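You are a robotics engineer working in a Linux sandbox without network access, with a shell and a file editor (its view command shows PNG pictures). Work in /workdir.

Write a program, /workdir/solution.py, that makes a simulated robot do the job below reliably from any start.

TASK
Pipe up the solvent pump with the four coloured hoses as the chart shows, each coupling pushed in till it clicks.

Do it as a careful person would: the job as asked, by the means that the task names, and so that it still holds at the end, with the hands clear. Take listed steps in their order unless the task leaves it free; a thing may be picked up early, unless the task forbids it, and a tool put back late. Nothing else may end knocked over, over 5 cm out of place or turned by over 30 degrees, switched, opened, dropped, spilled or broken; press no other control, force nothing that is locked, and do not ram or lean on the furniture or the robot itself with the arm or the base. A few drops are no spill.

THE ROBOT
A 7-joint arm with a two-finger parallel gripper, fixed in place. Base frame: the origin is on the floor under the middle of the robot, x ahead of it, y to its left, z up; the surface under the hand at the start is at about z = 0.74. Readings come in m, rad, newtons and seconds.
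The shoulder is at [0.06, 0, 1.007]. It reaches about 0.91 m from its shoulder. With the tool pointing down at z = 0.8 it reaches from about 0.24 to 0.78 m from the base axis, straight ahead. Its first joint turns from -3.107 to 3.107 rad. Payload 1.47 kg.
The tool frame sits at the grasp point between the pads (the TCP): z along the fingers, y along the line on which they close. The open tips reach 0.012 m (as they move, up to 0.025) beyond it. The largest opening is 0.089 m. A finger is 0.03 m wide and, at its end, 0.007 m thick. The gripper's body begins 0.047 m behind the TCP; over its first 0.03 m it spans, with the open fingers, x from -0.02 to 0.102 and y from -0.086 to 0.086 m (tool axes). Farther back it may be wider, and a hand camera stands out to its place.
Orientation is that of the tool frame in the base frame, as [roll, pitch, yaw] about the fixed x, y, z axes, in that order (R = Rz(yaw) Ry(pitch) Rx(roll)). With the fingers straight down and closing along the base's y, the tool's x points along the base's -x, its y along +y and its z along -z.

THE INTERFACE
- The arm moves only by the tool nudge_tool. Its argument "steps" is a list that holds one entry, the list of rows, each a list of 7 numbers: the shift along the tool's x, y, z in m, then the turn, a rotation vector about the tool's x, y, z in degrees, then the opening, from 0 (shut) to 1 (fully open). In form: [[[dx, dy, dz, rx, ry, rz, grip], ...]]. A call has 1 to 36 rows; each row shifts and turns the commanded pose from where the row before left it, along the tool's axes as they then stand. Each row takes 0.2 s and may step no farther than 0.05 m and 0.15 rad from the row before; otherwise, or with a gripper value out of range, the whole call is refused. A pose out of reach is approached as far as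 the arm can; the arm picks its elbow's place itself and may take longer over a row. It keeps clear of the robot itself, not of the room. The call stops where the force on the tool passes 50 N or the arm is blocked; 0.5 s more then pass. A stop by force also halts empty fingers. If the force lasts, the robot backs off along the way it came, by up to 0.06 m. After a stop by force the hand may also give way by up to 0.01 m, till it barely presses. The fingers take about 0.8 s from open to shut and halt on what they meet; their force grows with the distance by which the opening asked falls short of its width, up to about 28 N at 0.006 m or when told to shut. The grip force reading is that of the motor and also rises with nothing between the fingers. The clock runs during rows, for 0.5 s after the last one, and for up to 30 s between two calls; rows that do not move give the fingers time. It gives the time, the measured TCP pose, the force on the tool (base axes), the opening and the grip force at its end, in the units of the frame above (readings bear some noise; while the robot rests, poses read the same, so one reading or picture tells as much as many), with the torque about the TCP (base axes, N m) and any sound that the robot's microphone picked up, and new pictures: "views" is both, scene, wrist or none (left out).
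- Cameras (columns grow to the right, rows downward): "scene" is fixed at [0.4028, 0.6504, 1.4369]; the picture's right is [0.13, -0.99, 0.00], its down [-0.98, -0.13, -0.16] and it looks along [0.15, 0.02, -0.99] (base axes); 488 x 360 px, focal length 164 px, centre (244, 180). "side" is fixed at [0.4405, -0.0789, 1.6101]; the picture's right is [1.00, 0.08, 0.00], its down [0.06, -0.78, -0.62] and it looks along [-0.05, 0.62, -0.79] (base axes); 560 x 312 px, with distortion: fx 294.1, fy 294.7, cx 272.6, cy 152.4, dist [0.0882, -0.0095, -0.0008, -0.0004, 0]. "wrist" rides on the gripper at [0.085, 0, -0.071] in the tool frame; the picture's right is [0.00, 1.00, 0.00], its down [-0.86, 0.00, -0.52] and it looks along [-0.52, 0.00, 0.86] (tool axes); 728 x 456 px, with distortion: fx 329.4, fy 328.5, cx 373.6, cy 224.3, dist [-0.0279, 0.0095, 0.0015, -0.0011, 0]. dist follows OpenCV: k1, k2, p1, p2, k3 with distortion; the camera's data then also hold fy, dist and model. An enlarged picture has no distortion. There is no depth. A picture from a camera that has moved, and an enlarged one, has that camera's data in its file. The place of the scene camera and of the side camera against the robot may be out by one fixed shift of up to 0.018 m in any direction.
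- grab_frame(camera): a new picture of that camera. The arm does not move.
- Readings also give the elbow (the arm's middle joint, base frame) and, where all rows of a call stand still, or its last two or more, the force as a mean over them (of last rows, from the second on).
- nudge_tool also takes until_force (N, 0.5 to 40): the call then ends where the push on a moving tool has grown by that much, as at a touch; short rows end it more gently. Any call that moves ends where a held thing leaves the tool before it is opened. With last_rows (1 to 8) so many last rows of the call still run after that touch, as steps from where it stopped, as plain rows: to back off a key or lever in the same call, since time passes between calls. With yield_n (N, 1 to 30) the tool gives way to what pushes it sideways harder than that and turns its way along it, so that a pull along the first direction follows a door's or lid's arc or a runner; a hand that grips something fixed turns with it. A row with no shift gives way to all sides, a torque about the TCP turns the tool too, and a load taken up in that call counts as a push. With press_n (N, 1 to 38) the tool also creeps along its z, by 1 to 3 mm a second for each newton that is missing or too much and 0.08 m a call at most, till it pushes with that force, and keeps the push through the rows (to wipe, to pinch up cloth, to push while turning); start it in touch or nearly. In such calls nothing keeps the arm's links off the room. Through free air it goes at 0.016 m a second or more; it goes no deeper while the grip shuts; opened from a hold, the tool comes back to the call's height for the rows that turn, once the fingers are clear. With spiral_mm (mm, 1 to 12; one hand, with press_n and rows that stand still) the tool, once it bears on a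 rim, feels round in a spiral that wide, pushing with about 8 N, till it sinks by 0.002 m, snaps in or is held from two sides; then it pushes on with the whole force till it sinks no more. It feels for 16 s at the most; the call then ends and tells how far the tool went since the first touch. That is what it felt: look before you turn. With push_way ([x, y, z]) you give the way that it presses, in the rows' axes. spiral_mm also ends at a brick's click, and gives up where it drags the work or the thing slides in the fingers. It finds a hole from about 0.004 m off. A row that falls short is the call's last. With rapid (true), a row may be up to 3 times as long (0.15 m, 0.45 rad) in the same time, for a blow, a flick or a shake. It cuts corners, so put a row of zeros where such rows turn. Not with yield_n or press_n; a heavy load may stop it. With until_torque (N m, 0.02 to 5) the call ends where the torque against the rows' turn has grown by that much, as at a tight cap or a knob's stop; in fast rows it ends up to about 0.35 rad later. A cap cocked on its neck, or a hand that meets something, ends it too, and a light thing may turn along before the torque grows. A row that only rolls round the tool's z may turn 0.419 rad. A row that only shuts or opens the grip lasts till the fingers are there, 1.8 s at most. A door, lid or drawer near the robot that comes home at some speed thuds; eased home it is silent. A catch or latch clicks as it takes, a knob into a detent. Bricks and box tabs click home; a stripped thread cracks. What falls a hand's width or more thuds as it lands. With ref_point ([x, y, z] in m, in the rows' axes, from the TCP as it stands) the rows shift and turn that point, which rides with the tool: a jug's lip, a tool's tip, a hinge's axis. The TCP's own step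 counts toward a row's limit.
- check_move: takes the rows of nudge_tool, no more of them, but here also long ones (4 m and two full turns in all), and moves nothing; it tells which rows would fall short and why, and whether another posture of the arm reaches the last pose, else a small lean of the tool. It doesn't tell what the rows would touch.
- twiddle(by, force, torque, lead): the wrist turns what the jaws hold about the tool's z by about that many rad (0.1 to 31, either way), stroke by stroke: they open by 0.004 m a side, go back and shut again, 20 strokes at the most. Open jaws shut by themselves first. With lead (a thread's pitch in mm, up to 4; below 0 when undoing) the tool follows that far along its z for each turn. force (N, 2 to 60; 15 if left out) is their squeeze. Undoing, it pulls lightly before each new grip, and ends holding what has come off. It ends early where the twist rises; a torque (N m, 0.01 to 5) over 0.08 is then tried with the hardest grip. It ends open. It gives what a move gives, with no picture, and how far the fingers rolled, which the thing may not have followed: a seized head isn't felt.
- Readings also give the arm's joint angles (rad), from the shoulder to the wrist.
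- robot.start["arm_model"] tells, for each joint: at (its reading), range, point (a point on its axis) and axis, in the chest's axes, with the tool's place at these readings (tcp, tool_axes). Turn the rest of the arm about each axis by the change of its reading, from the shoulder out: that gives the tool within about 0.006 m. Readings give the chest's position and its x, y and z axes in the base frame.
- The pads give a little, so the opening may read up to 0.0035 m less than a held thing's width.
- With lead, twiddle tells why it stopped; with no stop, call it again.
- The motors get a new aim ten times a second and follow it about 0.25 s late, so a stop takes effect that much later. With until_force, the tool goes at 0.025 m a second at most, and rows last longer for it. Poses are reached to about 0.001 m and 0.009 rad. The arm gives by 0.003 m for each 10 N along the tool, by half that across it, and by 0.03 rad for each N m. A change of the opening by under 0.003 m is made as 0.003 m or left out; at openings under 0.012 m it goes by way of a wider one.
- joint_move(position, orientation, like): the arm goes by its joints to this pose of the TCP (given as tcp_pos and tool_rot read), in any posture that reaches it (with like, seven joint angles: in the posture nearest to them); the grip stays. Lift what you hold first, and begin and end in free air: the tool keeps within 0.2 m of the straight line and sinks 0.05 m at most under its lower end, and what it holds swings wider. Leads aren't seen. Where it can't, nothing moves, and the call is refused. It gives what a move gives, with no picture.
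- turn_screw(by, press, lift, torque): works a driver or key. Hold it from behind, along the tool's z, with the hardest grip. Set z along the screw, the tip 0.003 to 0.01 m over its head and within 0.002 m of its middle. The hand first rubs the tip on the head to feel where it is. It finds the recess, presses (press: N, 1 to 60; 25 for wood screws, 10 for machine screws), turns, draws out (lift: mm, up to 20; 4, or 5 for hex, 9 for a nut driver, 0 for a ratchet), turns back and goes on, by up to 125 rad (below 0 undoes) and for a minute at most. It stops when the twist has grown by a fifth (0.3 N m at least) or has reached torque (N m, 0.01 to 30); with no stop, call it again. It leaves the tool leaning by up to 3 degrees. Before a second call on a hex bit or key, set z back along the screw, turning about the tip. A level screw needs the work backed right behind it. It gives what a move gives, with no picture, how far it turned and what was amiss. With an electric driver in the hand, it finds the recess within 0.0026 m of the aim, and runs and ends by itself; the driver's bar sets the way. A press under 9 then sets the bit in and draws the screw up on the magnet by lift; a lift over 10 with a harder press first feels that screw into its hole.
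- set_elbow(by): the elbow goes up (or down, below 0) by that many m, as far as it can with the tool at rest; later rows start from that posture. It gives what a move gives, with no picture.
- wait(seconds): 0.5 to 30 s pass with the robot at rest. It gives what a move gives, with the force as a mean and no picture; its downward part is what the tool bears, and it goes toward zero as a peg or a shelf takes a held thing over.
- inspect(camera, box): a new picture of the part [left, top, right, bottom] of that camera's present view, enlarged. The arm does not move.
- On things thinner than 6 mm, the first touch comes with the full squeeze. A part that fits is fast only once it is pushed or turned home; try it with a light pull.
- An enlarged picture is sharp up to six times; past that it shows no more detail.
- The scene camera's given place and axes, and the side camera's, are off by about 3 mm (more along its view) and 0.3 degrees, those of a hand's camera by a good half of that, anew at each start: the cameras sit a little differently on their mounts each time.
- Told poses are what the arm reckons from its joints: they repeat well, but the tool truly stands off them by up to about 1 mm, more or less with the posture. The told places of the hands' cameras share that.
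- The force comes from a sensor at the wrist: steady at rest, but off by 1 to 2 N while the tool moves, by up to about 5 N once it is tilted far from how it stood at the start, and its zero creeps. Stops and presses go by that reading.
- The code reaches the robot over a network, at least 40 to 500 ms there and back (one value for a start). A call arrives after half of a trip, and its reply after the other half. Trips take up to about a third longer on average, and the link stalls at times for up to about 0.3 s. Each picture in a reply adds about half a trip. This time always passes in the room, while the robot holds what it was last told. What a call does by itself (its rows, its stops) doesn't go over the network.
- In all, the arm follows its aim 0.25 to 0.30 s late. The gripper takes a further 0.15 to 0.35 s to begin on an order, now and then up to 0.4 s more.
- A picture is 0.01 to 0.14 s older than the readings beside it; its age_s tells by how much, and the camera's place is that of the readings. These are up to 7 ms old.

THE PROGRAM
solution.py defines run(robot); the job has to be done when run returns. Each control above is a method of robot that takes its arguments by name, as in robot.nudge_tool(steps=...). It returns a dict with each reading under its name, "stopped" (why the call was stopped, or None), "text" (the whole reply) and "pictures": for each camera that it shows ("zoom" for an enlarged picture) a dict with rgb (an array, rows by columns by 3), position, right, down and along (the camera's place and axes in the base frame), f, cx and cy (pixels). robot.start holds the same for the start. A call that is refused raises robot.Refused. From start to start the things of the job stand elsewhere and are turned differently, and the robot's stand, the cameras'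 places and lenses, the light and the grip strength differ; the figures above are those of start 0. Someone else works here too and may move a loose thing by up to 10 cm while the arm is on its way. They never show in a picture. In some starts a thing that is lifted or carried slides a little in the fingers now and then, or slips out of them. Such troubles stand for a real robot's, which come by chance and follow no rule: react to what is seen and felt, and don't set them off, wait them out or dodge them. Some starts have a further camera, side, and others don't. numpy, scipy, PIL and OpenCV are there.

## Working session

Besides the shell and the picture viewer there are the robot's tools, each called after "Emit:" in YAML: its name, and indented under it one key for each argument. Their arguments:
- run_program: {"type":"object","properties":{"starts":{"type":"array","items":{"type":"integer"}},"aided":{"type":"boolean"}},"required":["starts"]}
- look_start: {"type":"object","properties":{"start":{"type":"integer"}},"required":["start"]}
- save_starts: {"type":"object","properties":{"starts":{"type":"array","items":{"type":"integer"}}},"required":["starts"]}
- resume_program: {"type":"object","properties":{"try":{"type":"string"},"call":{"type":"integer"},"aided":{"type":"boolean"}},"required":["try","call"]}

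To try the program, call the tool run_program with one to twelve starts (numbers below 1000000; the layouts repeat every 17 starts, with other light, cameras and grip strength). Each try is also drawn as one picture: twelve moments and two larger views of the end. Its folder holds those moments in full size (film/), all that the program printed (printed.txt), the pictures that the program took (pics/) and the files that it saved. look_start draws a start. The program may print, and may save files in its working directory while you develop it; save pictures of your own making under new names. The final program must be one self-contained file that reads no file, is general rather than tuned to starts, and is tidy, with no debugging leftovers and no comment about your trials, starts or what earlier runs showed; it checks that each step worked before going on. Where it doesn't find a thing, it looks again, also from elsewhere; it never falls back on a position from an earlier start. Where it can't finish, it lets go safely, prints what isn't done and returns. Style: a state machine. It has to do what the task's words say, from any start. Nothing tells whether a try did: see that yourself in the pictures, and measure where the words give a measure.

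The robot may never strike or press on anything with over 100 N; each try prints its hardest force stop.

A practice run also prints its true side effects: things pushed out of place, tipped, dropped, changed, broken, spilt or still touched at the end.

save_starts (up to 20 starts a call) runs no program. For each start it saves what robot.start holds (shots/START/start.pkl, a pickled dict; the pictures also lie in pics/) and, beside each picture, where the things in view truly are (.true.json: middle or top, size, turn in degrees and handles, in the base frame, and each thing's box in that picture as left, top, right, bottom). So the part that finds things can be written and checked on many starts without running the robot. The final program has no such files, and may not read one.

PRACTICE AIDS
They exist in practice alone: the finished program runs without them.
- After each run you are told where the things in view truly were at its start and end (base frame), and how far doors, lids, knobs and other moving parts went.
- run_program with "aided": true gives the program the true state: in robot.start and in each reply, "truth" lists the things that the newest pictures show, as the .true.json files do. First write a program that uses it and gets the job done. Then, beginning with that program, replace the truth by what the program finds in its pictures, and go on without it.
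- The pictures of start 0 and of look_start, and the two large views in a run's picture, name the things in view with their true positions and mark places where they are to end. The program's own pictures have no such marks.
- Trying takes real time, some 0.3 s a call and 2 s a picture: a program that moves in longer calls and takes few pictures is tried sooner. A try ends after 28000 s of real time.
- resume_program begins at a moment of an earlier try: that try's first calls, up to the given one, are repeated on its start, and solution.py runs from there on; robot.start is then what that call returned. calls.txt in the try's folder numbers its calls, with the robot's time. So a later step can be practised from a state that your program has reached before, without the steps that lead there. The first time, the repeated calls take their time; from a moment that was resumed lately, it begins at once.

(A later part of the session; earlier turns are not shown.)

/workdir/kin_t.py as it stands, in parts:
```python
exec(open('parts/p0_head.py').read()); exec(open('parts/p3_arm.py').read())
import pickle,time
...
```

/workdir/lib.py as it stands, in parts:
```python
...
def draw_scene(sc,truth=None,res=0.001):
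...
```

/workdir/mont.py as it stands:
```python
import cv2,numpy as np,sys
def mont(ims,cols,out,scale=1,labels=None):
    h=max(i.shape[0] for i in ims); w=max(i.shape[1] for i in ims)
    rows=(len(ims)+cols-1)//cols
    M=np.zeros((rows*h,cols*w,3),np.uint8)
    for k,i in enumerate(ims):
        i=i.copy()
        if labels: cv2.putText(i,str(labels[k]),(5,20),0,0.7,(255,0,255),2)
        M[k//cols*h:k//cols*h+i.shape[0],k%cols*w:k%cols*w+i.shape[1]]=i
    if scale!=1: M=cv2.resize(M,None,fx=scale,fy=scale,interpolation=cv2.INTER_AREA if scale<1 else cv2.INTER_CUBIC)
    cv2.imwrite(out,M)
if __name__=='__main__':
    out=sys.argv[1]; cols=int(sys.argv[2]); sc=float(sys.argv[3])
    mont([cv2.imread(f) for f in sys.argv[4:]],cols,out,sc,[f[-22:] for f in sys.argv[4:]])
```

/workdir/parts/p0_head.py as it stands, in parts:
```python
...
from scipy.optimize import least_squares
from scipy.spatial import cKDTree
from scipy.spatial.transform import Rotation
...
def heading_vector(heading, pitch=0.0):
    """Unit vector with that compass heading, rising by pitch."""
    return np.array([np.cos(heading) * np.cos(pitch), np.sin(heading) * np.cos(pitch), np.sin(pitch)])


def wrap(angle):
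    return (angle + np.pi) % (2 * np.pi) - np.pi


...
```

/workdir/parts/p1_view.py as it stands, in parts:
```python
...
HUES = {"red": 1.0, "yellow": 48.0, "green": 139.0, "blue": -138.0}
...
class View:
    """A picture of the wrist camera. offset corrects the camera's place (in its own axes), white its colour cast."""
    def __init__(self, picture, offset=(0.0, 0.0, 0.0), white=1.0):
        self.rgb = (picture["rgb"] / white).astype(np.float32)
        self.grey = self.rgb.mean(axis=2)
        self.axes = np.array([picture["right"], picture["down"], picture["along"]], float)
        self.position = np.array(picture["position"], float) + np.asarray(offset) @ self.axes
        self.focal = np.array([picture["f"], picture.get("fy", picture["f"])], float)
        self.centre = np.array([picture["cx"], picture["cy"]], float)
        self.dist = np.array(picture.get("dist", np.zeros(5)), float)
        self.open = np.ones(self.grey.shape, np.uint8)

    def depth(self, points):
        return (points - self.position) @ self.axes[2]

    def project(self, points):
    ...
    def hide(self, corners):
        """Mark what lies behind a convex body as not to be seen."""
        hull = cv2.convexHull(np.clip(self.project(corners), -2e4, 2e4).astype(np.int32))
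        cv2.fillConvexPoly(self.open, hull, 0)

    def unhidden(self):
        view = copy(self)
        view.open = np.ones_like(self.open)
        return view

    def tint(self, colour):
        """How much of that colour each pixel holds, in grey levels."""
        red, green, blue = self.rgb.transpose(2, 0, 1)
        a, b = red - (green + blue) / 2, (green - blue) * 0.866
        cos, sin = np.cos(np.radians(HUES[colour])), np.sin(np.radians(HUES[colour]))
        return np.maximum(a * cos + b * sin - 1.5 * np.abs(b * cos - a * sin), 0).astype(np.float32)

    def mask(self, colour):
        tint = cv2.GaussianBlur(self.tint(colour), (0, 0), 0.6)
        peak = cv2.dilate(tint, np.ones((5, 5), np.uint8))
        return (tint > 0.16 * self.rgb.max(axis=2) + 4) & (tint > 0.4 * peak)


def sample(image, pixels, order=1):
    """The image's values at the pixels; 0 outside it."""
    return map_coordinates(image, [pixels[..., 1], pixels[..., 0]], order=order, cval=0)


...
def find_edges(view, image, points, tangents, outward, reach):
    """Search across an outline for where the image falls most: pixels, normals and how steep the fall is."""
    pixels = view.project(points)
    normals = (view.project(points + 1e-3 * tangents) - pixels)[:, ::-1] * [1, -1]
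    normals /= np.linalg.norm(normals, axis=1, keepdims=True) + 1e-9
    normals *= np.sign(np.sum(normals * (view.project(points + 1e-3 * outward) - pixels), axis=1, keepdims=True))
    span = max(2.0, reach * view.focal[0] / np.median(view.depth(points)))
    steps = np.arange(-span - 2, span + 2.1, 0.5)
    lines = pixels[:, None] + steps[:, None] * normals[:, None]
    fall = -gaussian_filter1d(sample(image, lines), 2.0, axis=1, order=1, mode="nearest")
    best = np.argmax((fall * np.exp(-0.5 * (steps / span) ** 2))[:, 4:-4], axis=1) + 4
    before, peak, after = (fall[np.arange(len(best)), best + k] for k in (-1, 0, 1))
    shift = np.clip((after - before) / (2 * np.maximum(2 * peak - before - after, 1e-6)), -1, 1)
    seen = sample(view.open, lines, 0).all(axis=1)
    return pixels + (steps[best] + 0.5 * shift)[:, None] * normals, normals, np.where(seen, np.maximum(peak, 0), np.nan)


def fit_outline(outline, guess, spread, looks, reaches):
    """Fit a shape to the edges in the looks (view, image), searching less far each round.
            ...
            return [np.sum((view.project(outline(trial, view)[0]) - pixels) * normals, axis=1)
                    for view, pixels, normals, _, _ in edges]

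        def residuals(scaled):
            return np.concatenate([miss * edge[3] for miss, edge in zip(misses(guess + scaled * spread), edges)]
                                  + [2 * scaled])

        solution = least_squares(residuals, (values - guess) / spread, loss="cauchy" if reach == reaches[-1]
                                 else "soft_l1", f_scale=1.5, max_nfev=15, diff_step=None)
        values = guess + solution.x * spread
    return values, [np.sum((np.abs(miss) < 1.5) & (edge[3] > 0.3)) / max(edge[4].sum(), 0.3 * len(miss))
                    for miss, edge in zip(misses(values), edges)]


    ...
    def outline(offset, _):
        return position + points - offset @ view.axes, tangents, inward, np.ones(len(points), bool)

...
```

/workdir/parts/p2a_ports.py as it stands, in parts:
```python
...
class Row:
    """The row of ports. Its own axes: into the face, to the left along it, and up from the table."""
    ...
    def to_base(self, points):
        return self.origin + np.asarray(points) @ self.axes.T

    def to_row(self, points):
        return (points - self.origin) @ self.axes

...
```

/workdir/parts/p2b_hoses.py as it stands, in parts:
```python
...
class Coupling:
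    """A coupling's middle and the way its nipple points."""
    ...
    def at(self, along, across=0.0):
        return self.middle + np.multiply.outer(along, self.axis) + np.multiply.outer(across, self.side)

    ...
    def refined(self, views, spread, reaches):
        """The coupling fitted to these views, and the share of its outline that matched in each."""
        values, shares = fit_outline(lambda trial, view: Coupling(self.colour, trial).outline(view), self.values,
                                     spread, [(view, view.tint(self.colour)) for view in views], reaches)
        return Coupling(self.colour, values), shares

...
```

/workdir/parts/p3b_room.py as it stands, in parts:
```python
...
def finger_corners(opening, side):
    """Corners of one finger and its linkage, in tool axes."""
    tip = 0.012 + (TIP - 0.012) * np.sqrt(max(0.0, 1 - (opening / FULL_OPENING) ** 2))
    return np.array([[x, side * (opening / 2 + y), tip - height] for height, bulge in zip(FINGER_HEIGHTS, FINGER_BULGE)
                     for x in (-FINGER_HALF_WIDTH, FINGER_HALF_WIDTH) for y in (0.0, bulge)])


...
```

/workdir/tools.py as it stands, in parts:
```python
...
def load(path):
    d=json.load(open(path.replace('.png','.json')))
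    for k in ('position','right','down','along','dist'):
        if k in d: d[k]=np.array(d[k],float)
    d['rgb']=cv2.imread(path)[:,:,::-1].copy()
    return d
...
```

```bash
cd /workdir; head -32 runs/010_start5/printed.txt | cut -c1-330; python3 mont.py v/a.png 3 0.95 runs/010_start5/scene*.png
```

```text
[0-0 t0 r0] find_ports: [0.5967 0.0866 0.74   0.0036] off [0. 0. 0.]
[0-10 t21 r22] calibrate: [0.5999 0.0902 0.7395 0.0021] off [ 1.6  1.9 -1.6]
[10-12 t24 r26] study_chart: {'red': [6, 7], 'yellow': [2, 5], 'green': [1, 4], 'blue': [0, 3]}
[12-21 t40 r46] survey: #1 red[-109, 16, 8]h-4p2 red[-103, 120, 8]h-5p1 yellow[-83, -261, 8]h-23p2 yellow[-43, -164, 8]h-23p1 green[-126, 273, 8]h-1p1 green[-127, 169, 8]h-2p1 blue[-40, -108, 8]h-3p1 blue[-36, -4, 8]h-3p1 | seated []
[21-21 t40 r46] choose: green[-127, 169, 8]h-2p1 -> 4 w0.034 next grasp
[21-33 t61 r65] grasp: err [0.1 0.1 1.6] h 0.4 p 1.1 tilt 90 shares [0.82 0.76] open 0.0149 z 27.2 held (array([-6.6, -0. , 18.1]), np.float64(0.023)) j [-0.5  0.8  1.1  2.1 -0.9  0.9 -1.9]
[33-34 t74 r92] carry: open 0.0149 F [-0.16  0.06 -0.59]
[34-35 t74 r94] align: row d [-0.   0.1 -0. ] 0.96 prior err [-0.4 -0.3  1.6] h 0.2 p 1.1 tilt 90 | seen err [-2.7 -0.1  3. ] h 0.3 p -0.7 tilt 90 [0.76] d [-2.2  0.2  1.4]
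[35-41 t85 r112] push: '' pulled [-0.2201 -0.004 ] -0.3/3(1,1) -0.4/6(-0,1) -0.4/10(-1,1) off [ 0.1 -0.6]
[41-43 t87 r117] put_down: 
[45-51 t98 r136] survey: #2 red[-109, 15, 8]h-4p1 red[-103, 119, 7]h-4p1 yellow[-83, -261, 7]h-23p2 yellow[-43, -165, 7]h-24p0 green[-118, 150, 9]h41p-4 green[-69, -38, 8]h-5p-1 blue[-36, -5, 8]h-3p0 blue[-40, -109, 8]h-3p1 | seated []
[51-51 t98 r136] choose: blue[-36, -5, 8]h-3p0 -> 0 w0.028 next grasp
[51-59 t114 r152] grasp: err [-0.7 -0.6  1.4] h -0.1 p 1.1 tilt 90 shares [0.79 0.76] open 0.0149 z 27.0 held (array([-7.1, -0. , 18.1]), np.float64(0.024)) j [-0.7  0.7  0.9  2.1 -0.8  0.8 -2.4]
[59-60 t127 r186] carry: open 0.0149 F [ 0.03 -0.19 -0.6 ]
[60-61 t127 r188] align: row d [0.1 0.2 0.2] 0.92 prior err [0.2 0.1 1. ] h 0.1 p 1.1 tilt 90 | seen err [-2.9  0.4  2.8] h 0.1 p -1.1 tilt 90 [0.62] d [-3.   0.3  1.8]
[61-77 t152 r226] push: 'snap' pulled [ 7.4971 -0.0004] -0.2/-0(-0,-0) 1.1/4(-2,2) 2.5/3(-1,1) 2.9/4(-1,0) 3.8/6(-1,1) 4.7/5(-1,-1) 5.1/7(-1,0) 5.4/8(-1,-1) 6.1/10(-1,-0) 6.6/11(-2,0) 6.8/14(-2,-0) 7.3/16(-3,1) 11.2/10(0,-2) off [-0.3  1.6]
[79-85 t162 r244] survey: #3 red[-103, 119, 8]h-4p0 yellow[-43, -164, 8]h-23p-0 yellow[-83, -261, 8]h-23p1 green[-77, 85, 10]h36p-9 green[-110, 138, 9]h18p-4 blue[-68, 4, 8]h-50p-3 | seated [(0, np.float64(-12.0))]
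[85-85 t162 r244] choose: yellow[-43, -164, 8]h-23p-0 -> 2 w0.034 next grasp
[85-93 t177 r257] grasp: err [-0.7  0.3  2.9] h 0.6 p -0.1 tilt 90 shares [0.79 0.79] open 0.0149 z 29.6 held (array([-7.2,  0. , 19.2]), np.float64(-0.0)) j [-1.3  1.   1.2  2.1 -1.1  1.1 -2.2]
[93-94 t191 r285] carry: open 0.0149 F [ 0.04 -0.04 -0.83]
[94-95 t191 r287] align: row d [ 0.1  0.2 -0.1] 0.96 prior err [-0.4 -0.1  3. ] h -0.1 p -0.3 tilt 90 | seen err [-3.8  0.4  3.9] h -0.0 p -1.7 tilt 90 [0.62] d [-3.4  0.5  0.9]
[95-101 t202 r305] push: '' pulled [ 0.0299 -0.0046] -0.5/3(-0,1) -0.4/6(-1,1) -0.5/9(-2,2) off [0.4 0.4]
      call 103 nudge_tool stopped: stopped in row 4: the force on the tool changed by as much as was asked; the commanded pose now lies on the row's line, as far along as the tool got [-0.3, 0.0, 1.0]
[101-103 t204 r311] put_down: 
[105-111 t214 r335] survey: #4 red[-104, 119, 8]h-4p0 red[-102, 89, 9]h-81p12 yellow[-61, 69, 11]h-3p-14 yellow[-104, -87, 8]h-35p-0 green[-110, 137, 9]h17p-4 green[-78, 86, 10]h38p-13 blue[-68, 5, 8]h-50p-2 | seated [(0, np.float64(-12.0))]
[111-111 t214 r335] choose: yellow[-104, -87, 8]h-35p-0 -> 5 w0.034 next grasp
[111-119 t230 r351] grasp: err [-0.2 -0.2  1.4] h 0.5 p 0.5 tilt 90 shares [0.76 0.76] open 0.0152 z 28.7 held (array([-7.1,  0. , 18.8]), np.float64(0.012)) j [-1.3  1.1  1.4  2.3 -1.3  1.2 -1.7]
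[119-120 t237 r366] carry: open 0.0152 F [ 0.05  0.19 -0.85]
[120-121 t237 r367] align: row d [-0.3 -0.2  0. ] 0.96 prior err [-0.1  0.3  1.9] h 0.1 p 0.4 tilt 90 | seen err [-4.1  0.3  4.3] h 0.1 p -2.0 tilt 90 [0.62] d [-4.  -0.1  2.3]
[121-136 t259 r402] push: 'snap' pulled [ 6.7129 -0.0002] -0.6/0(-0,0) 1.0/2(0,2) 1.5/3(-0,2) 2.6/3(-0,0) 3.3/6(-0,1) 4.6/5(-0,-1) 5.3/8(-1,1) 5.7/9(-0,-0) 6.2/12(-1,0) 6.7/13(-1,-0) 7.0/16(-0,0) 11.1/9(0,-2) off [-0.   2.2]
[138-144 t269 r417] survey: #5 red[-104, 119, 8]h-4p0 yellow[-63, 65, 9]h28p-5 green[-77, 87, 10]h39p-7 green[-110, 138, 9]h17p-4 blue[-68, 5, 8]h-50p-2 | seated [(5, np.float64(-11.4)), (0, np.float64(-11.9))]
[144-144 t269 r417] choose: blue[-68, 5, 8]h-50p-2 -> 3 w0.034 next grasp
```

View /workdir/v/a.png

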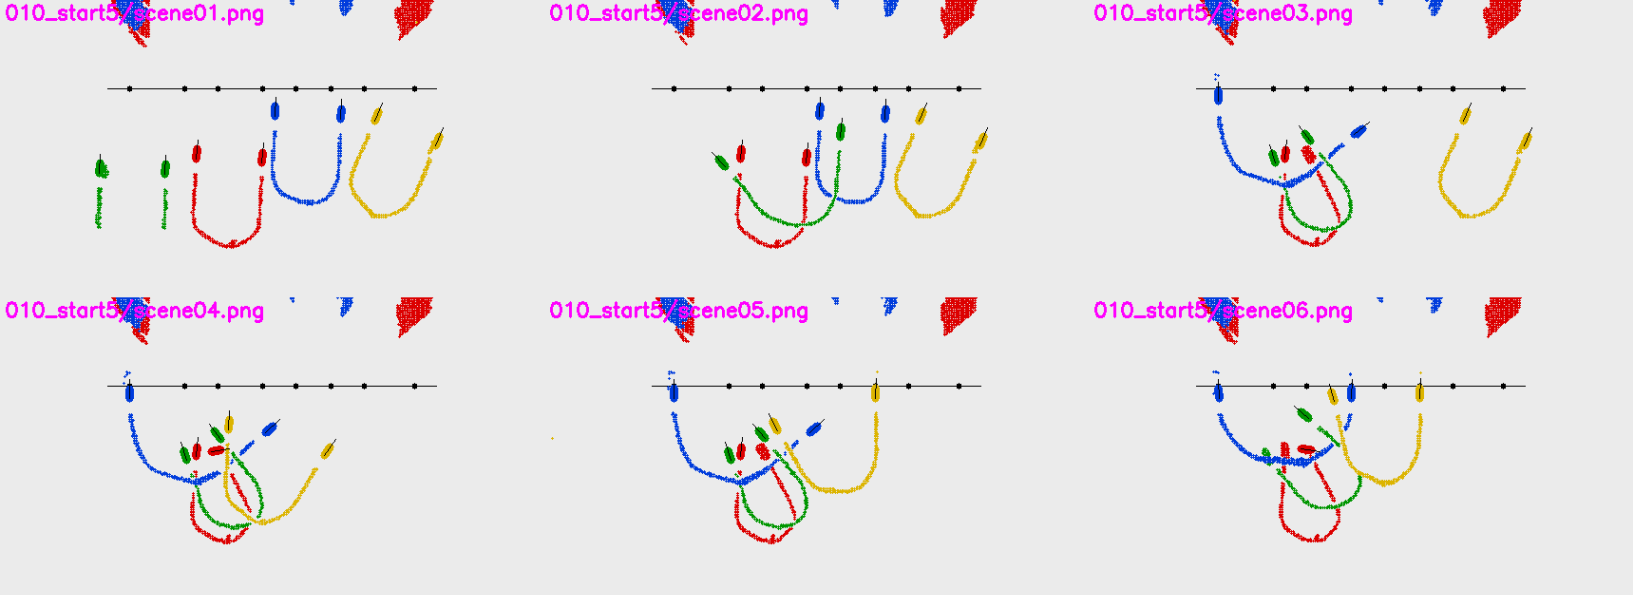

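```bash
cd /workdir && ls runs/010_start5/pics/*zoom.png | tr '\n' ' '; cat > t3.py <<'E'
from lib import *
D='runs/010_start5/'
rv,off,white,_,_=pickle.load(open(D+'scene01.pkl','rb'))
Z=sorted(glob.glob(D+'pics/*zoom.png'))
ims=[]
def over(v,c,half=110):
    im=(255*(np.clip(v.rgb[:,:,::-1],0,255)/255.)**.7).astype(np.uint8); im=cv2.resize(im,None,fx=3,fy=3,interpolation=cv2.INTER_CUBIC)
    p,t,o,s=c.outline(v); px,n,f=find_edges(v,v.tint(c.colour),p,t,o,.001)
    for a,b in zip(v.project(p)[s],px[s]):
        cv2.circle(im,tuple((a*3+1).astype(int).tolist()),2,(255,0,255),-1); cv2.circle(im,tuple((b*3+1).astype(int).tolist()),2,(255,255,0),-1)
    u=(v.project(c.at(np.array([-.003])))[0]*3).astype(int); h=half*3
    return im[max(0,u[1]-h):u[1]+h,max(0,u[0]-int(h*.7)):u[0]+int(h*.7)]
for k,col,tr in [(0,'green',[.472,.259,.7475,0,0]),(6,'yellow',[.556,-.074,.7475,-.4,0])]:
    V=[View(load(f),off,white) for f in Z[k:k+3]]
    c,sh=Coupling(col,tr).refined(V[:2],[.004,.004,1e-6,.2,1e-6],(.004,.002,.001)); print(c.values,sh)
    ims+=[over(V[0],c,100),over(V[1],c,100)]
    v=V[2]; c=Coupling(col,[*(v.position+np.array([.0,-.856*-.092-.518*.088,.856*.088+.518*.092])@v.axes),0,0])
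    c,sh=c.refined([v],[.004,.002,1e-6,.01,1e-6],(.003,.0015,.0008)); ims.append(over(v,c,100))
mont(ims,3,'v/a.png')
E
python3 t3.py
```

```text
runs/010_start5/pics/034_zoom.png runs/010_start5/pics/036_zoom.png runs/010_start5/pics/044_zoom.png runs/010_start5/pics/067_zoom.png runs/010_start5/pics/069_zoom.png runs/010_start5/pics/077_zoom.png runs/010_start5/pics/108_zoom.png runs/010_start5/pics/110_zoom.png runs/010_start5/pics/117_zoom.png runs/010_start5/pics/137_zoom.png runs/010_start5/pics/139_zoom.png runs/010_start5/pics/146_zoom.png runs/010_start5/pics/174_zoom.png runs/010_start5/pics/176_zoom.png runs/010_start5/pics/183_zoom.png [ 0.47250047  0.25920054  0.7475     -0.00321822  0.        ] [np.float64(0.6764705882352942), np.float64(0.5588235294117647)]
[ 0.55636671 -0.07379794  0.7475     -0.39470603  0.        ] [np.float64(0.6764705882352942), np.float64(0.6176470588235294)]
```

View /workdir/v/a.png

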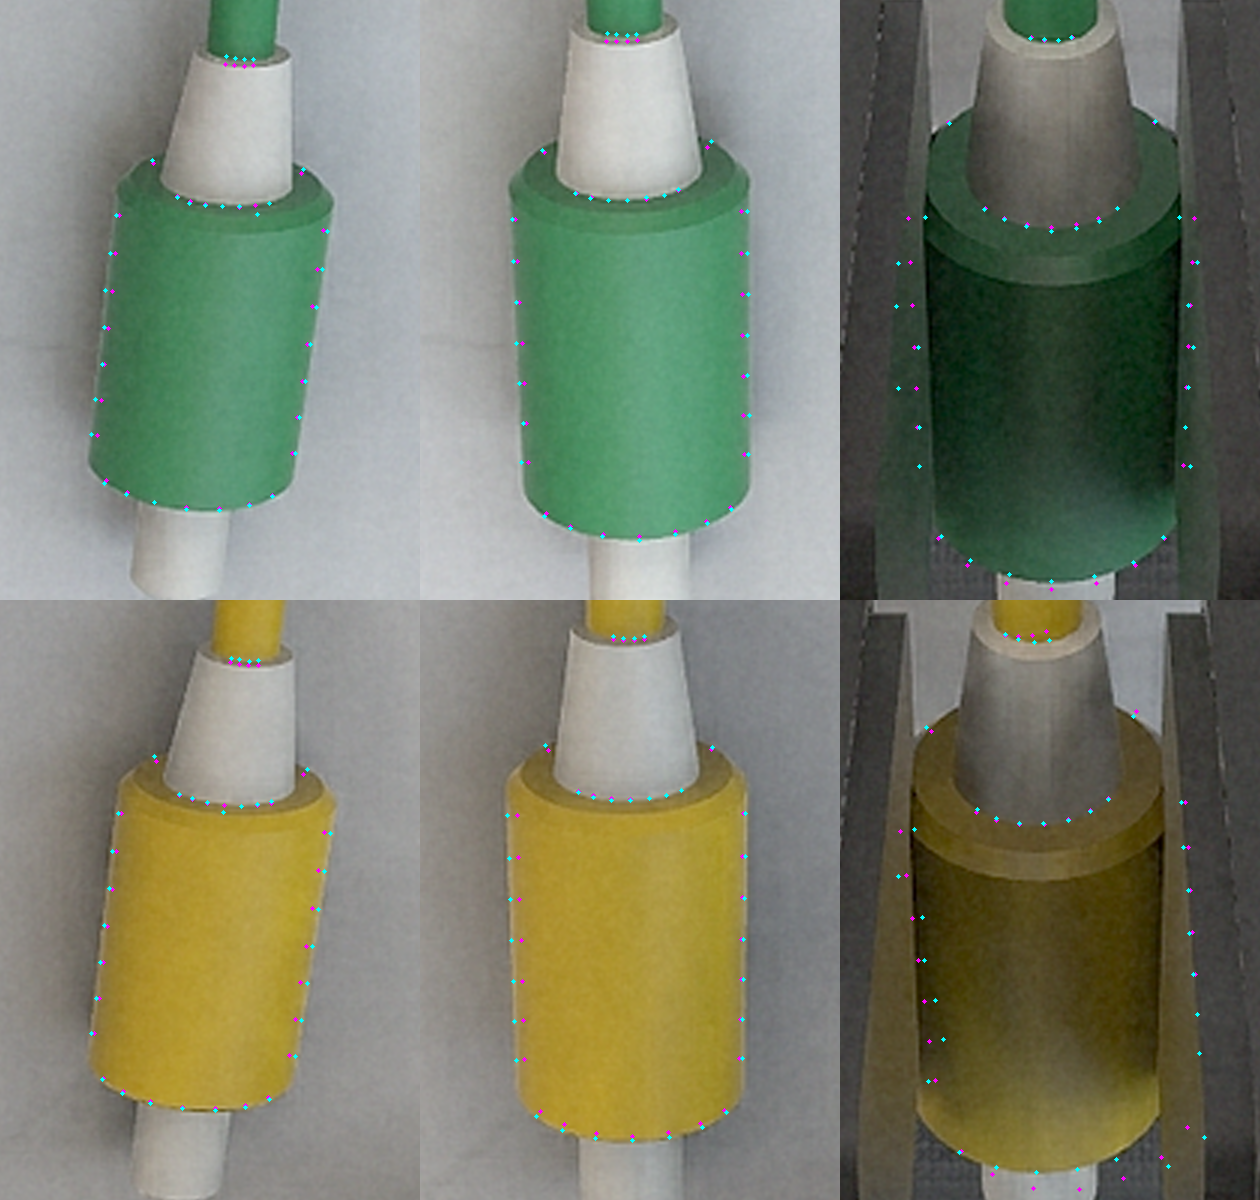

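```bash
cd /workdir && cat > t3.py <<'E'
from lib import *
import lib
D='runs/010_start5/'
rv,off,white,_,_=pickle.load(open(D+'scene01.pkl','rb'))
Z=sorted(glob.glob(D+'pics/*zoom.png'))
cases=[(0,'green',[.472,.259,.7475,0,0]),(3,'blue',[.564,.086,.7475,0,0]),(6,'yellow',[.556,-.074,.7475,-.4,0]),(9,'yellow',[.496,.003,.7475,-.6,0]),(12,'blue',[.532,.095,.7475,-.87,0])]
names=['SLEEVE_RADIUS','SLEEVE_REAR','CONE_BASE_RADIUS','CONE_END','CHAMFER']
VV=[[View(load(f),off,white) for f in Z[k:k+2]] for k,_,_ in cases]
g=np.array([getattr(lib,n) for n in names])
def setg(g):
    for n,x in zip(names,g): setattr(lib,n,x)
    lib.SLEEVE_FRONT=0.011+g[-1]
for it in range(3):
    E=[];X=[]
    for V,(k,col,tr) in zip(VV,cases):
        c,sh=Coupling(col,tr).refined(V,[.004,.004,1e-6,.2,1e-6],(.004,.002,.001))
        for v in V:
            c1,_=c.refined([v],[.004,.004,1e-6,.2,1e-6],(.001,))
            p,t,o,s=c1.outline(v); px,n,f=find_edges(v,v.tint(col),p,t,o,.001); E.append((v,col,px,n,s*(f>2))); X+=list(c1.values[[0,1,3]]*1000)
    def res(x):
        setg(x[:5]/1000); P=x[5:].reshape(-1,3)/1000
        return np.concatenate([np.sum((v.project(Coupling(col,[p[0],p[1],.7475,p[2],0]).outline(v)[0])-px)*n,1)*w for (v,col,px,n,w),p in zip(E,P)])
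    r=least_squares(res,np.r_[g*1000,X],loss='soft_l1',f_scale=.5); g=r.x[:5]/1000; setg(g); print(g*1000,np.median(abs(r.fun[r.fun!=0])))
print(np.median(r.fun.reshape(10,-1),0).round(1))
for V,(k,col,tr) in zip(VV,cases):
    c,sh=Coupling(col,tr).refined(V,[.004,.004,.003,.2,.1],(.004,.002,.001)); print(c.values,np.round(sh,2),[Coupling(col,c.values).refined([v],[.004,.004,.003,.2,.1],(.002,.001))[0].values[[2,4]].round(4) for v in V])
E
python3 t3.py
```

```text
[  7.84992321 -12.44089634   4.50713937 -22.82025173   0.63247256] 0.15762118305475054
[  7.85011036 -12.42318296   4.47242094 -22.81515955   0.62445187] 0.15956835425513297
[  7.85009917 -12.41977961   4.46315906 -22.8152018    0.62048403] 0.15852599670159395
[-0.   0.1 -0.1 -0.1  0.   0.2  0.  -0.   0.   0.  -0.   0.  -0.1 -0.1  0.2  0.  -0.1 -0.2  0.  -0.   0.2  0.   0.   0.   0.   0.   0.   0.   0.   0.   0.   0.   0.   0.  -0.1 -0.  -0.2 -0.1  0.1
  0.2  0.1 -0.  -0.1 -0.  -0.1 -0.  -0. ]
[ 0.47262895  0.25921774  0.74722192 -0.01112394  0.00662015] [0.97 1.  ] [array([0.7472, 0.0039]), array([0.7473, 0.0084])]
[ 0.56384855  0.08553812  0.74702231 -0.03558422  0.0031937 ] [1. 1.] [array([ 0.7473, -0.0011]), array([ 0.7474, -0.0001])]
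[ 0.55583874 -0.07379176  0.74854053 -0.39082683 -0.01533108] [0.94 1.  ] [array([ 0.7481, -0.013 ]), array([ 0.748 , -0.0066])]
[ 0.49643809  0.00360319  0.74787901 -0.58521787 -0.00534635] [0.94 1.  ] [array([ 0.748 , -0.0098]), array([ 0.7479, -0.0024])]
[ 0.53323716  0.09512563  0.74641735 -0.86733529  0.01380019] [0.94 1.  ] [array([ 0.7473, -0.0175]), array([0.7465, 0.0138])]
```

```bash
cd /workdir && python3 - <<'E'
import re
s=open('parts/p1_view.py').read()
s=s.replace('''        self.open = np.ones(self.grey.shape, np.uint8)
''','''        self.open = np.ones(self.grey.shape, np.uint8)
        self.masks = {}
''').replace('''    def unhidden(self):
        view = copy(self)
        view.open = np.ones_like(self.open)
        return view
''','''    def unhidden(self):
        view = copy(self)
        view.open = np.ones_like(self.open)
        return view

    def only(self, colour):
        """The same view with the hoses of the other colours marked as hiding what is behind them."""
        view = copy(self)
        view.open = self.open * ~np.any([self.mask(other) for other in HUES if other != colour], axis=0)
        return view
''').replace('''        tint = cv2.GaussianBlur(self.tint(colour), (0, 0), 0.6)
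        peak = cv2.dilate(tint, np.ones((5, 5), np.uint8))
        return (tint > 0.16 * self.rgb.max(axis=2) + 4) & (tint > 0.4 * peak)
''','''        if colour not in self.masks:
            tint = cv2.GaussianBlur(self.tint(colour), (0, 0), 0.6)
            peak = cv2.dilate(tint, np.ones((5, 5), np.uint8))
            self.masks[colour] = (tint > 0.16 * self.rgb.max(axis=2) + 4) & (tint > 0.4 * peak)
        return self.masks[colour]
''').replace(", max_nfev=15, diff_step=None)",", max_nfev=15)").replace('''    seen = sample(view.open, lines, 0).all(axis=1)
    return pixels + (steps[best] + 0.5 * shift)[:, None] * normals, normals, np.where(seen, np.maximum(peak, 0), np.nan)''','''    found = pixels + (steps[best] + 0.5 * shift)[:, None] * normals
    seen = sample(view.open, np.stack([pixels, found - 2 * normals, found, found + 2 * normals]), 0).all(axis=0)
    return found, normals, np.where(seen, np.maximum(peak, 0), np.nan)''')
open('parts/p1_view.py','w').write(s)
s=open('parts/p0_head.py').read()
s=s.replace("from scipy.spatial import cKDTree","from scipy.sparse.csgraph import dijkstra\nfrom scipy.spatial import cKDTree")
open('parts/p0_head.py','w').write(s)
E
cat > parts/p2b_hoses.py <<'E'
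# ---------------------------------------------------------------------------- couplings and hoses

SLEEVE_RADIUS, NIPPLE_RADIUS, HOSE_RADIUS = 0.0078, 0.0036, 0.00245
CONE_BASE_RADIUS, CONE_END_RADIUS = 0.0045, 0.0034
CONE_END, SLEEVE_REAR, SLEEVE_FRONT, NIPPLE_END = -0.0228, -0.0124, 0.0116, 0.0225
CHAMFER = 0.0006
RESTING_HEIGHT = 0.0075
HOSE_LENGTH = 0.3

# weight, and places along and across a coupling where its colour is to be seen (or, below 0, is not)
COUPLING_PATTERN = [(0.6, list(product([-0.009, -0.003, 0.003, 0.009], [-0.005, 0.0, 0.005]))),
                    (0.4, [(-0.027, 0.0), (-0.030, 0.0), (-0.033, 0.0), (-0.036, 0.0)]),
                    (-0.3, [(-0.018, 0.0), (0.019, 0.0)]),
                    (-0.3, [(0.027, 0.0), (0.031, 0.0), (0.035, 0.0)]),
                    (-0.8, list(product([-0.008, 0.0, 0.008], [-0.011, 0.011])))]


class Coupling:
    """A coupling's middle and the way its nipple points."""

    def __init__(self, colour, values):
        self.colour, self.values = colour, np.array(values, float)
        self.middle, self.heading, self.pitch = self.values[:3], wrap(values[3]), values[4]
        self.axis = heading_vector(self.heading, self.pitch)
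        self.side = heading_vector(self.heading + np.pi / 2)

    def at(self, along, across=0.0):
        return self.middle + np.multiply.outer(along, self.axis) + np.multiply.outer(across, self.side)

    def distance(self, points):
        along = np.clip((points - self.middle) @ self.axis, SLEEVE_REAR, SLEEVE_FRONT)
        return np.linalg.norm(points - self.at(along), axis=1)

    def surface(self):
        """Points on its upper skin, white parts included."""
        top = np.cross(self.axis, self.side)
        bands = [(s, SLEEVE_RADIUS) for s in np.linspace(SLEEVE_REAR, SLEEVE_FRONT, 7)]
        bands += [(s, CONE_END_RADIUS) for s in (-0.03, -0.026, -0.022, -0.017, 0.017, NIPPLE_END)]
        return np.array([self.at(s, r * np.cos(a)) + r * np.sin(a) * top
                         for s, r in bands for a in np.linspace(0, np.pi, 5)])

    def outline(self, view, held):
        """The borders of its coloured parts as that view has them. In the fingers, its sides don't count."""
        sight = view.position - self.middle
        ahead = sight @ self.axis
        near = sight - ahead * self.axis
        graze = np.arccos(SLEEVE_RADIUS / max(np.linalg.norm(near), 0.01))
        near /= np.linalg.norm(near)
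        front, rear = ahead > SLEEVE_FRONT, ahead < SLEEVE_REAR
        arc = np.linspace(-1.0, 1.0, 7)
        flanks = np.pi + np.array([-1.0, -0.85, 0.85, 1.0])
        # place along the axis, radius, angles from the near side, way out along the axis (0: sideways), shown
        arcs = [(s, SLEEVE_RADIUS, [-graze, graze], 0, not held) for s in np.linspace(-0.0095, 0.009, 7)] + [
            (SLEEVE_FRONT - CHAMFER, SLEEVE_RADIUS, 0.9 * arc, 1, not front),
            (SLEEVE_FRONT, NIPPLE_RADIUS, 0.6 * arc, 1, front),
            (SLEEVE_FRONT, SLEEVE_RADIUS - CHAMFER, flanks, 1, front),
            (SLEEVE_REAR + CHAMFER / 2, SLEEVE_RADIUS - CHAMFER / 2, arc, -1, not rear),
            (SLEEVE_REAR, CONE_BASE_RADIUS, (1.3 if held else 0.8) * arc, -1, rear),
            (SLEEVE_REAR, SLEEVE_RADIUS - CHAMFER, flanks, -1, rear),
            (CONE_END, HOSE_RADIUS if rear else CONE_END_RADIUS, (1.0 if held else 0.4) * arc[::2], 1, True)]
        along, radius, angle, way, shown = np.array([(s, r, a, w, k) for s, r, angles, w, k in arcs for a in angles]).T
        radial = np.outer(np.cos(angle), near) + np.outer(np.sin(angle), np.cross(self.axis, near))
        sideways = (way == 0)[:, None]
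        return (self.at(along) + radius[:, None] * radial, np.where(sideways, self.axis, np.cross(self.axis, radial)),
                np.where(sideways, radial, np.outer(way, self.axis)), shown > 0)

    def refined(self, views, spread, reaches, held=False):
        """The coupling fitted to these views, and the share of its outline that matched in each."""
        values, shares = fit_outline(lambda trial, view: Coupling(self.colour, trial).outline(view, held), self.values,
                                     spread, [(view, view.tint(self.colour)) for view in views], reaches)
        return Coupling(self.colour, values), shares

    def likeness(self, views):
        """1 where the views show sleeve, white gap and hose in their places, with nothing beside or ahead."""
        score = 0.0
        for weight, places in COUPLING_PATTERN:
            points = self.at(*np.array(places).T)
            hits = seen = 0.0
            for view in views:
                pixels = view.project(points)
                shown = sample(view.open, pixels, 0)
                hits += shown @ sample(view.mask(self.colour), pixels, 0)
                seen += shown.sum()
            score += weight * (hits + 0.3) / (seen + 1.0)
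        return score


class Scene:
    """What several views agree on within a box (in the row's axes): the space each hose fills, and its couplings."""

    def __init__(self, row, views, low, high):
        self.row, self.views = row, views
        grid = np.mgrid[tuple(slice(a, b, 0.0025) for a, b in zip(low, high))]
        points = row.to_base(grid.reshape(3, -1).T).astype(np.float32)
        coloured = [np.any([view.mask(colour) for colour in HUES], axis=0).astype(np.uint8) for view in views]
        for view, mask in zip(views, coloured):
            bare = view.open * (1 - cv2.dilate(mask, np.ones((3, 3), np.uint8)))
            points = points[sample(bare, view.project(points), 0) == 0]
        points = points.astype(float)
        pixels = [view.project(points) for view in views]
        shown = [sample(view.open, p, 0) > 0 for view, p in zip(views, pixels)]
        self.couplings, self.hoses = [], {}
        for colour in HUES:
            hits, girth = 0, np.inf
            for view, other, p, seen in zip(views, coloured, pixels, shown):
                own = view.mask(colour).astype(np.uint8)
                mended = cv2.morphologyEx(own, cv2.MORPH_CLOSE, np.ones((7, 7), np.uint8)) * other
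                size = (sample(cv2.distanceTransform(mended, cv2.DIST_L2, 5), p) - 0.4) * view.depth(points) / view.focal[0]
                hidden = (sample(other, p, 0) > 0) & (sample(mended, p, 0) == 0)
                hits = hits + (seen & (sample(own.astype(np.float32), p) > 0.3))
                girth = np.where(seen & ~hidden, np.minimum(girth, size), girth)
            filled = (hits >= 2) & (hits >= 0.5 * np.sum(shown, axis=0)) & (girth > 0.0)
            hose = points[filled]
            found = self.find_couplings(colour, hose, girth[filled])
            for coupling in found:
                hose = hose[coupling.distance(hose) > 0.019]
            self.couplings += found
            self.hoses[colour] = hose

    def find_couplings(self, colour, points, girth):
        """Try the places where the hose's colour is as thick as a sleeve."""
        views = [view.only(colour) for view in self.views]
        local = self.row.to_row(points)
        girth = np.where((local[:, 0] < 0.04) & (local[:, 2] > 0.006) & (local[:, 2] < 0.05), girth, 0)
        found = []
        for _ in range(5):
            if not len(girth) or girth.max() < 0.0035:
                break
            around = np.linalg.norm(points - points[np.argmax(girth)], axis=1)
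            middle = points[(around < 0.014) & (girth > 0.7 * girth.max())].mean(axis=0)
            girth = np.where(around < 0.018, 0, girth)
            trials = [max((Coupling(colour, [*(middle + shift * heading_vector(heading)), heading, 0.0])
                           for heading in np.radians(np.arange(first, first + 60, 10)) for shift in (-0.004, 0, 0.004)),
                          key=lambda trial: trial.likeness(views)) for first in range(0, 360, 60)]
            fits = []
            for trial in sorted(trials, key=lambda trial: -trial.likeness(views))[:2]:
                coupling, shares = trial.refined(views, [0.005, 0.005, 0.005, 0.3, 0.2], (0.004, 0.003, 0.002))
                fits.append((coupling.likeness(views) + 0.5 * np.sort(shares)[-2:].mean(), coupling))
                coupling.quality = fits[-1][0]
            found.append(max(fits, key=lambda item: item[0]))
        best = []
        for quality, coupling in sorted(found, key=lambda item: -item[0]):
            if quality > 0.95 and all(np.linalg.norm(coupling.middle - other.middle) > 0.014 for other in best):
                best.append(coupling)
        return best[:2]

    def trace(self, colour):
        """Points along the hose's middle, 5 mm or so apart."""
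        points = self.hoses[colour]
        tree, free, middles = cKDTree(points[:, :2]), np.ones(len(points), bool), []
        for index in np.argsort(-tree.query_ball_point(points[:, :2], 0.003, return_length=True)):
            if free[index]:
                near = np.array(tree.query_ball_point(points[index, :2], 0.005))
                near = near[np.abs(points[near, 2] - points[index, 2]) < 0.015]
                free[near] = False
                middles.append(points[near].mean(axis=0))
        return np.array(middles).reshape(-1, 3)

    def lies_under(self, colour, other):
        """Whether the other hose crosses over this one somewhere."""
        lower = np.vstack([self.trace(colour)] + [c.at(np.linspace(-0.03, 0.02, 11)) for c in self.couplings if c.colour == colour])
        upper = self.trace(other)
        if not len(lower) or not len(upper):
            return False
        gaps, nearest = cKDTree(lower[:, :2]).query(upper[:, :2])
        return np.sum((gaps < 0.008) & (upper[:, 2] > lower[nearest, 2] + 0.0025)) >= 2


def length_along(trace, start):
    """How far along the hose each point of its trace lies from the start; hidden stretches are bridged."""
    points = np.vstack([start, trace])
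    steps = np.linalg.norm(points[:, None] - points, axis=2)
    return dijkstra(np.where(steps < 0.012, steps, np.where(steps < 0.04, 1.4 * steps, 0)), indices=0)[1:]
E
cat > t4.py <<'E'
# offline replay of surveys: python3 t4.py run n_views
from lib import *
import time,re
def views_of(D,k,nv):
    rv,off,white,plugged,n=pickle.load(open(f'{D}/scene{k:02d}.pkl','rb'))[:5]
    W=sorted(glob.glob(D+'/pics/*wrist.png'))
    W=W[1+2+1:][(k-1)*nv:k*nv]
    V=[]
    for f in W:
        p=load(f); v=View(p,off,white)
        R=np.array([-0.8556*v.axes[1]-0.5176*v.axes[2],v.axes[0],-0.5176*v.axes[1]+0.8556*v.axes[2]]).T
        P=p['position']-R@[.085,0,-.07]
        for side in (1,-1):
            c=finger_corners(.0887,side)*[1.05,1,1]
            for a in range(0,len(c)-4,4): v.hide(P+c[a:a+8]@R.T)
        V.append(v)
    return Row(*rv),V
if __name__=='__main__':
    D=sys.argv[1]; nv=int(sys.argv[2]); ims=[]
    for k in map(int,sys.argv[3:]):
        row,V=views_of(D,k,nv); t=time.time()
        sc=Scene(row,V,(-.33,-.42,.0025),(.04,.42,.06))
        print(k,round(time.time()-t,1),[f"{c.colour}{(row.to_row(c.middle)*1000).round().astype(int).tolist()}h{np.degrees(wrap(c.heading-row.heading)):.0f}p{np.degrees(c.pitch):.0f}q{c.quality:.2f}" for c in sc.couplings])
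        print('   under',[(a,b) for a,b in permutations(HUES,2) if sc.lies_under(a,b)])
        ims+=[draw_scene(sc,res=.0012),V[1].rgb[:300,:,::-1].clip(0,255).astype(np.uint8)]
    mont(ims,2,'v/a.png')
E
python3 t4.py runs/010_start5 3 2 3 4 6
```

```text
2 3.6 ['red[-108, 15, 8]h-5p4q1.43', 'red[-103, 119, 7]h-5p3q1.39', 'yellow[-43, -165, 7]h-24p0q1.38', 'yellow[-83, -261, 8]h-23p3q1.30', 'green[-68, -38, 8]h-6p0q1.38', 'green[-118, 150, 8]h41p-4q1.37', 'blue[-36, -5, 7]h-4p1q1.40', 'blue[-39, -109, 8]h-3p3q1.36']
   under [('red', 'green'), ('green', 'blue')]
3 3.7 ['red[-103, 119, 8]h-6p2q1.37', 'red[-104, 83, 8]h26p2q1.36', 'yellow[-43, -164, 8]h-24p-0q1.40', 'yellow[-83, -261, 8]h-23p2q1.36', 'green[-110, 138, 8]h18p-2q1.34', 'green[-77, 85, 10]h36p-10q1.31', 'blue[-68, 4, 8]h-50p-4q1.35']
   under [('red', 'green'), ('red', 'blue'), ('green', 'blue'), ('blue', 'red'), ('blue', 'green')]
4 4.0 ['red[-103, 119, 8]h-6p3q1.31', 'red[-104, 85, 8]h30p-1q1.16', 'yellow[-103, -87, 8]h-35p-0q1.40', 'yellow[-61, 69, 11]h-2p-15q1.30', 'green[-109, 138, 8]h17p-2q1.32', 'green[-77, 86, 9]h38p-13q1.08', 'blue[-68, 5, 8]h-50p-2q1.28', 'blue[-12, 225, 30]h-0p-2q0.98']
   under [('red', 'yellow'), ('red', 'green'), ('red', 'blue'), ('yellow', 'red'), ('yellow', 'green'), ('green', 'yellow'), ('green', 'blue'), ('blue', 'yellow'), ('blue', 'green')]
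6 3.0 ['red[-104, 84, 8]h28p1q1.33', 'red[-104, 119, 7]h-4p-1q1.27', 'yellow[-11, -93, 30]h-1p1q1.25', 'yellow[-17, 45, 11]h15p-19q1.11', 'green[-46, 89, 11]h48p-15q1.31', 'blue[-12, 15, 30]h-3p-0q1.29', 'blue[-12, 224, 30]h1p-2q0.97']
   under [('red', 'green'), ('red', 'blue'), ('green', 'yellow'), ('green', 'blue'), ('blue', 'red'), ('blue', 'yellow'), ('blue', 'green')]
```

View /workdir/v/a.png

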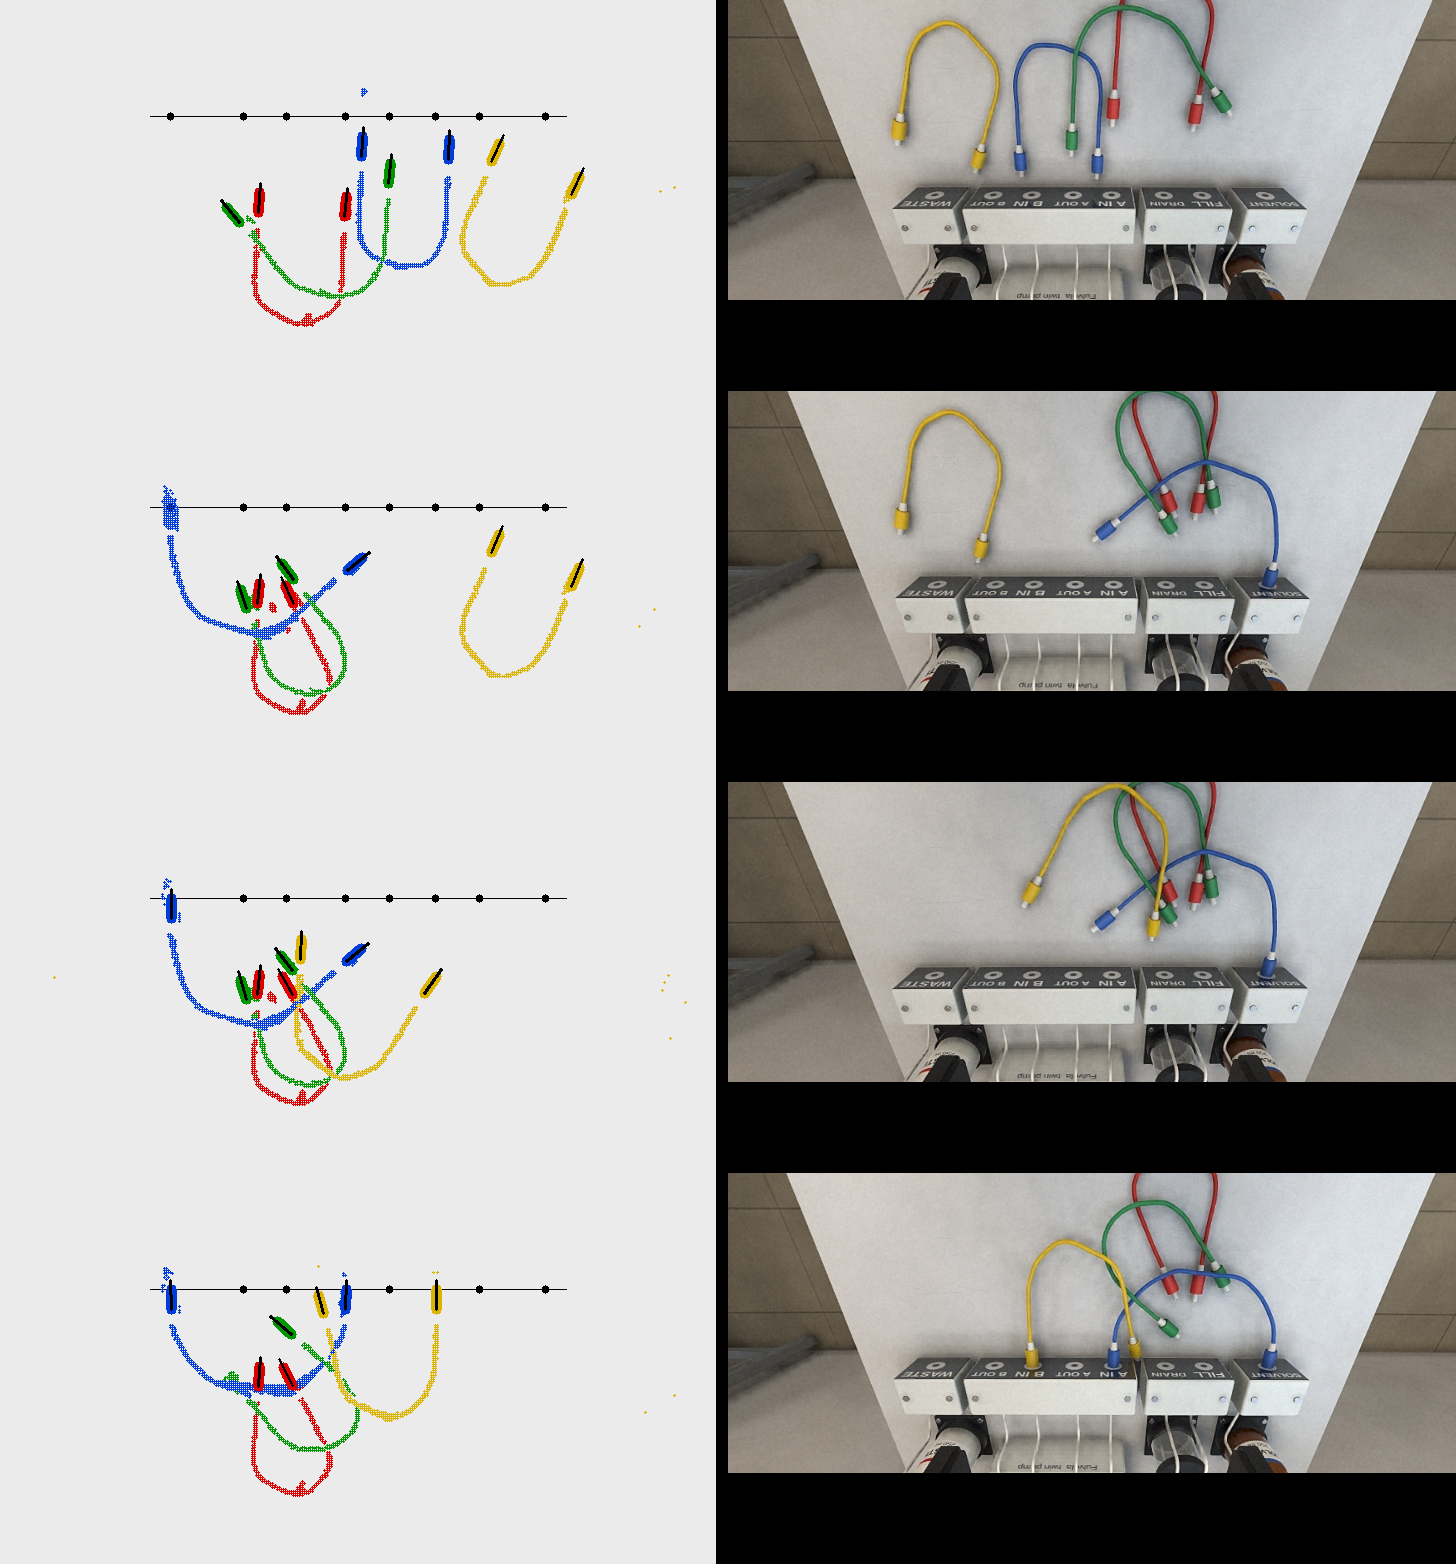

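```bash
cd /workdir && python3 - <<'E'
s=open('parts/p1_view.py').read()
s=s.replace("self.masks[colour] = (tint > 0.16 * self.rgb.max(axis=2) + 4) & (tint > 0.4 * peak)",
"least = 0.14 * self.rgb.max(axis=2) + 0.06 * np.percentile(self.grey[::4, ::4], 90)\n            self.masks[colour] = (tint > least) & (tint > 0.4 * peak)")
open('parts/p1_view.py','w').write(s)
s=open('parts/p2b_hoses.py').read()
s=s.replace("filled = (hits >= 2) & (hits >= 0.5 * np.sum(shown, axis=0)) & (girth > 0.0)","filled = (hits >= np.clip(np.sum(shown, axis=0), 2, max(2, len(views) - 1))) & (girth > 0.0)")
a=s.index("    def lies_under"); b=s.index("def length_along")
s=s[:a]+'''    def lies_under(self, colour, other):
        """Whether the other hose cuts this one in two, in more than one view."""
        votes = 0
        for view in self.views:
            _, pieces = cv2.connectedComponents(view.mask(colour).astype(np.uint8))
            touching = (pieces > 0) & (cv2.dilate(view.mask(other).astype(np.uint8), np.ones((5, 5), np.uint8)) > 0)
            pixels = np.argwhere(touching & (np.bincount(pieces.ravel())[pieces] > 12))
            pairs = pixels[cKDTree(pixels).query_pairs(14, output_type="ndarray")]
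            votes += np.any(pieces[pairs[:, 0, 0], pairs[:, 0, 1]] != pieces[pairs[:, 1, 0], pairs[:, 1, 1]])
        return votes >= 2


'''+s[b:]
open('parts/p2b_hoses.py','w').write(s)
E
python3 t4.py runs/010_start5 3 2 3 4 6
```

```text
2 4.1 ['red[-108, 15, 8]h-5p4q1.43', 'red[-103, 119, 7]h-5p3q1.39', 'yellow[-43, -165, 7]h-24p0q1.38', 'yellow[-83, -261, 8]h-23p3q1.30', 'green[-68, -38, 8]h-6p0q1.37', 'green[-118, 150, 8]h41p-4q1.37', 'blue[-36, -5, 7]h-4p1q1.40', 'blue[-39, -109, 8]h-3p3q1.40']
   under [('red', 'green'), ('blue', 'green')]
3 4.0 ['red[-103, 119, 8]h-6p2q1.37', 'red[-104, 83, 8]h27p4q1.35', 'yellow[-43, -164, 8]h-24p-0q1.40', 'yellow[-83, -261, 8]h-23p2q1.36', 'green[-77, 85, 10]h36p-10q1.35', 'green[-110, 138, 8]h18p-2q1.34', 'blue[-68, 4, 8]h-50p-4q1.35']
   under [('red', 'green'), ('blue', 'green')]
4 4.0 ['red[-103, 119, 8]h-6p3q1.31', 'red[-104, 85, 8]h29p-2q1.16', 'yellow[-103, -87, 8]h-35p-0q1.40', 'yellow[-61, 69, 11]h-2p-15q1.30', 'green[-109, 138, 8]h17p-1q1.32', 'green[-77, 86, 9]h37p-13q1.00', 'blue[-68, 5, 8]h-50p-2q1.28', 'blue[-12, 225, 30]h-0p-2q1.03']
   under [('green', 'yellow'), ('blue', 'yellow'), ('blue', 'green')]
6 2.8 ['red[-104, 84, 8]h28p1q1.32', 'red[-104, 119, 7]h-4p-1q1.27', 'yellow[-11, -93, 30]h-1p1q1.34', 'yellow[-17, 45, 11]h15p-19q1.20', 'green[-46, 89, 11]h48p-15q1.31', 'blue[-12, 15, 30]h-3p-0q1.40', 'blue[-12, 224, 30]h1p-2q1.00']
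   under [('red', 'green'), ('green', 'yellow'), ('blue', 'yellow'), ('blue', 'green')]
```

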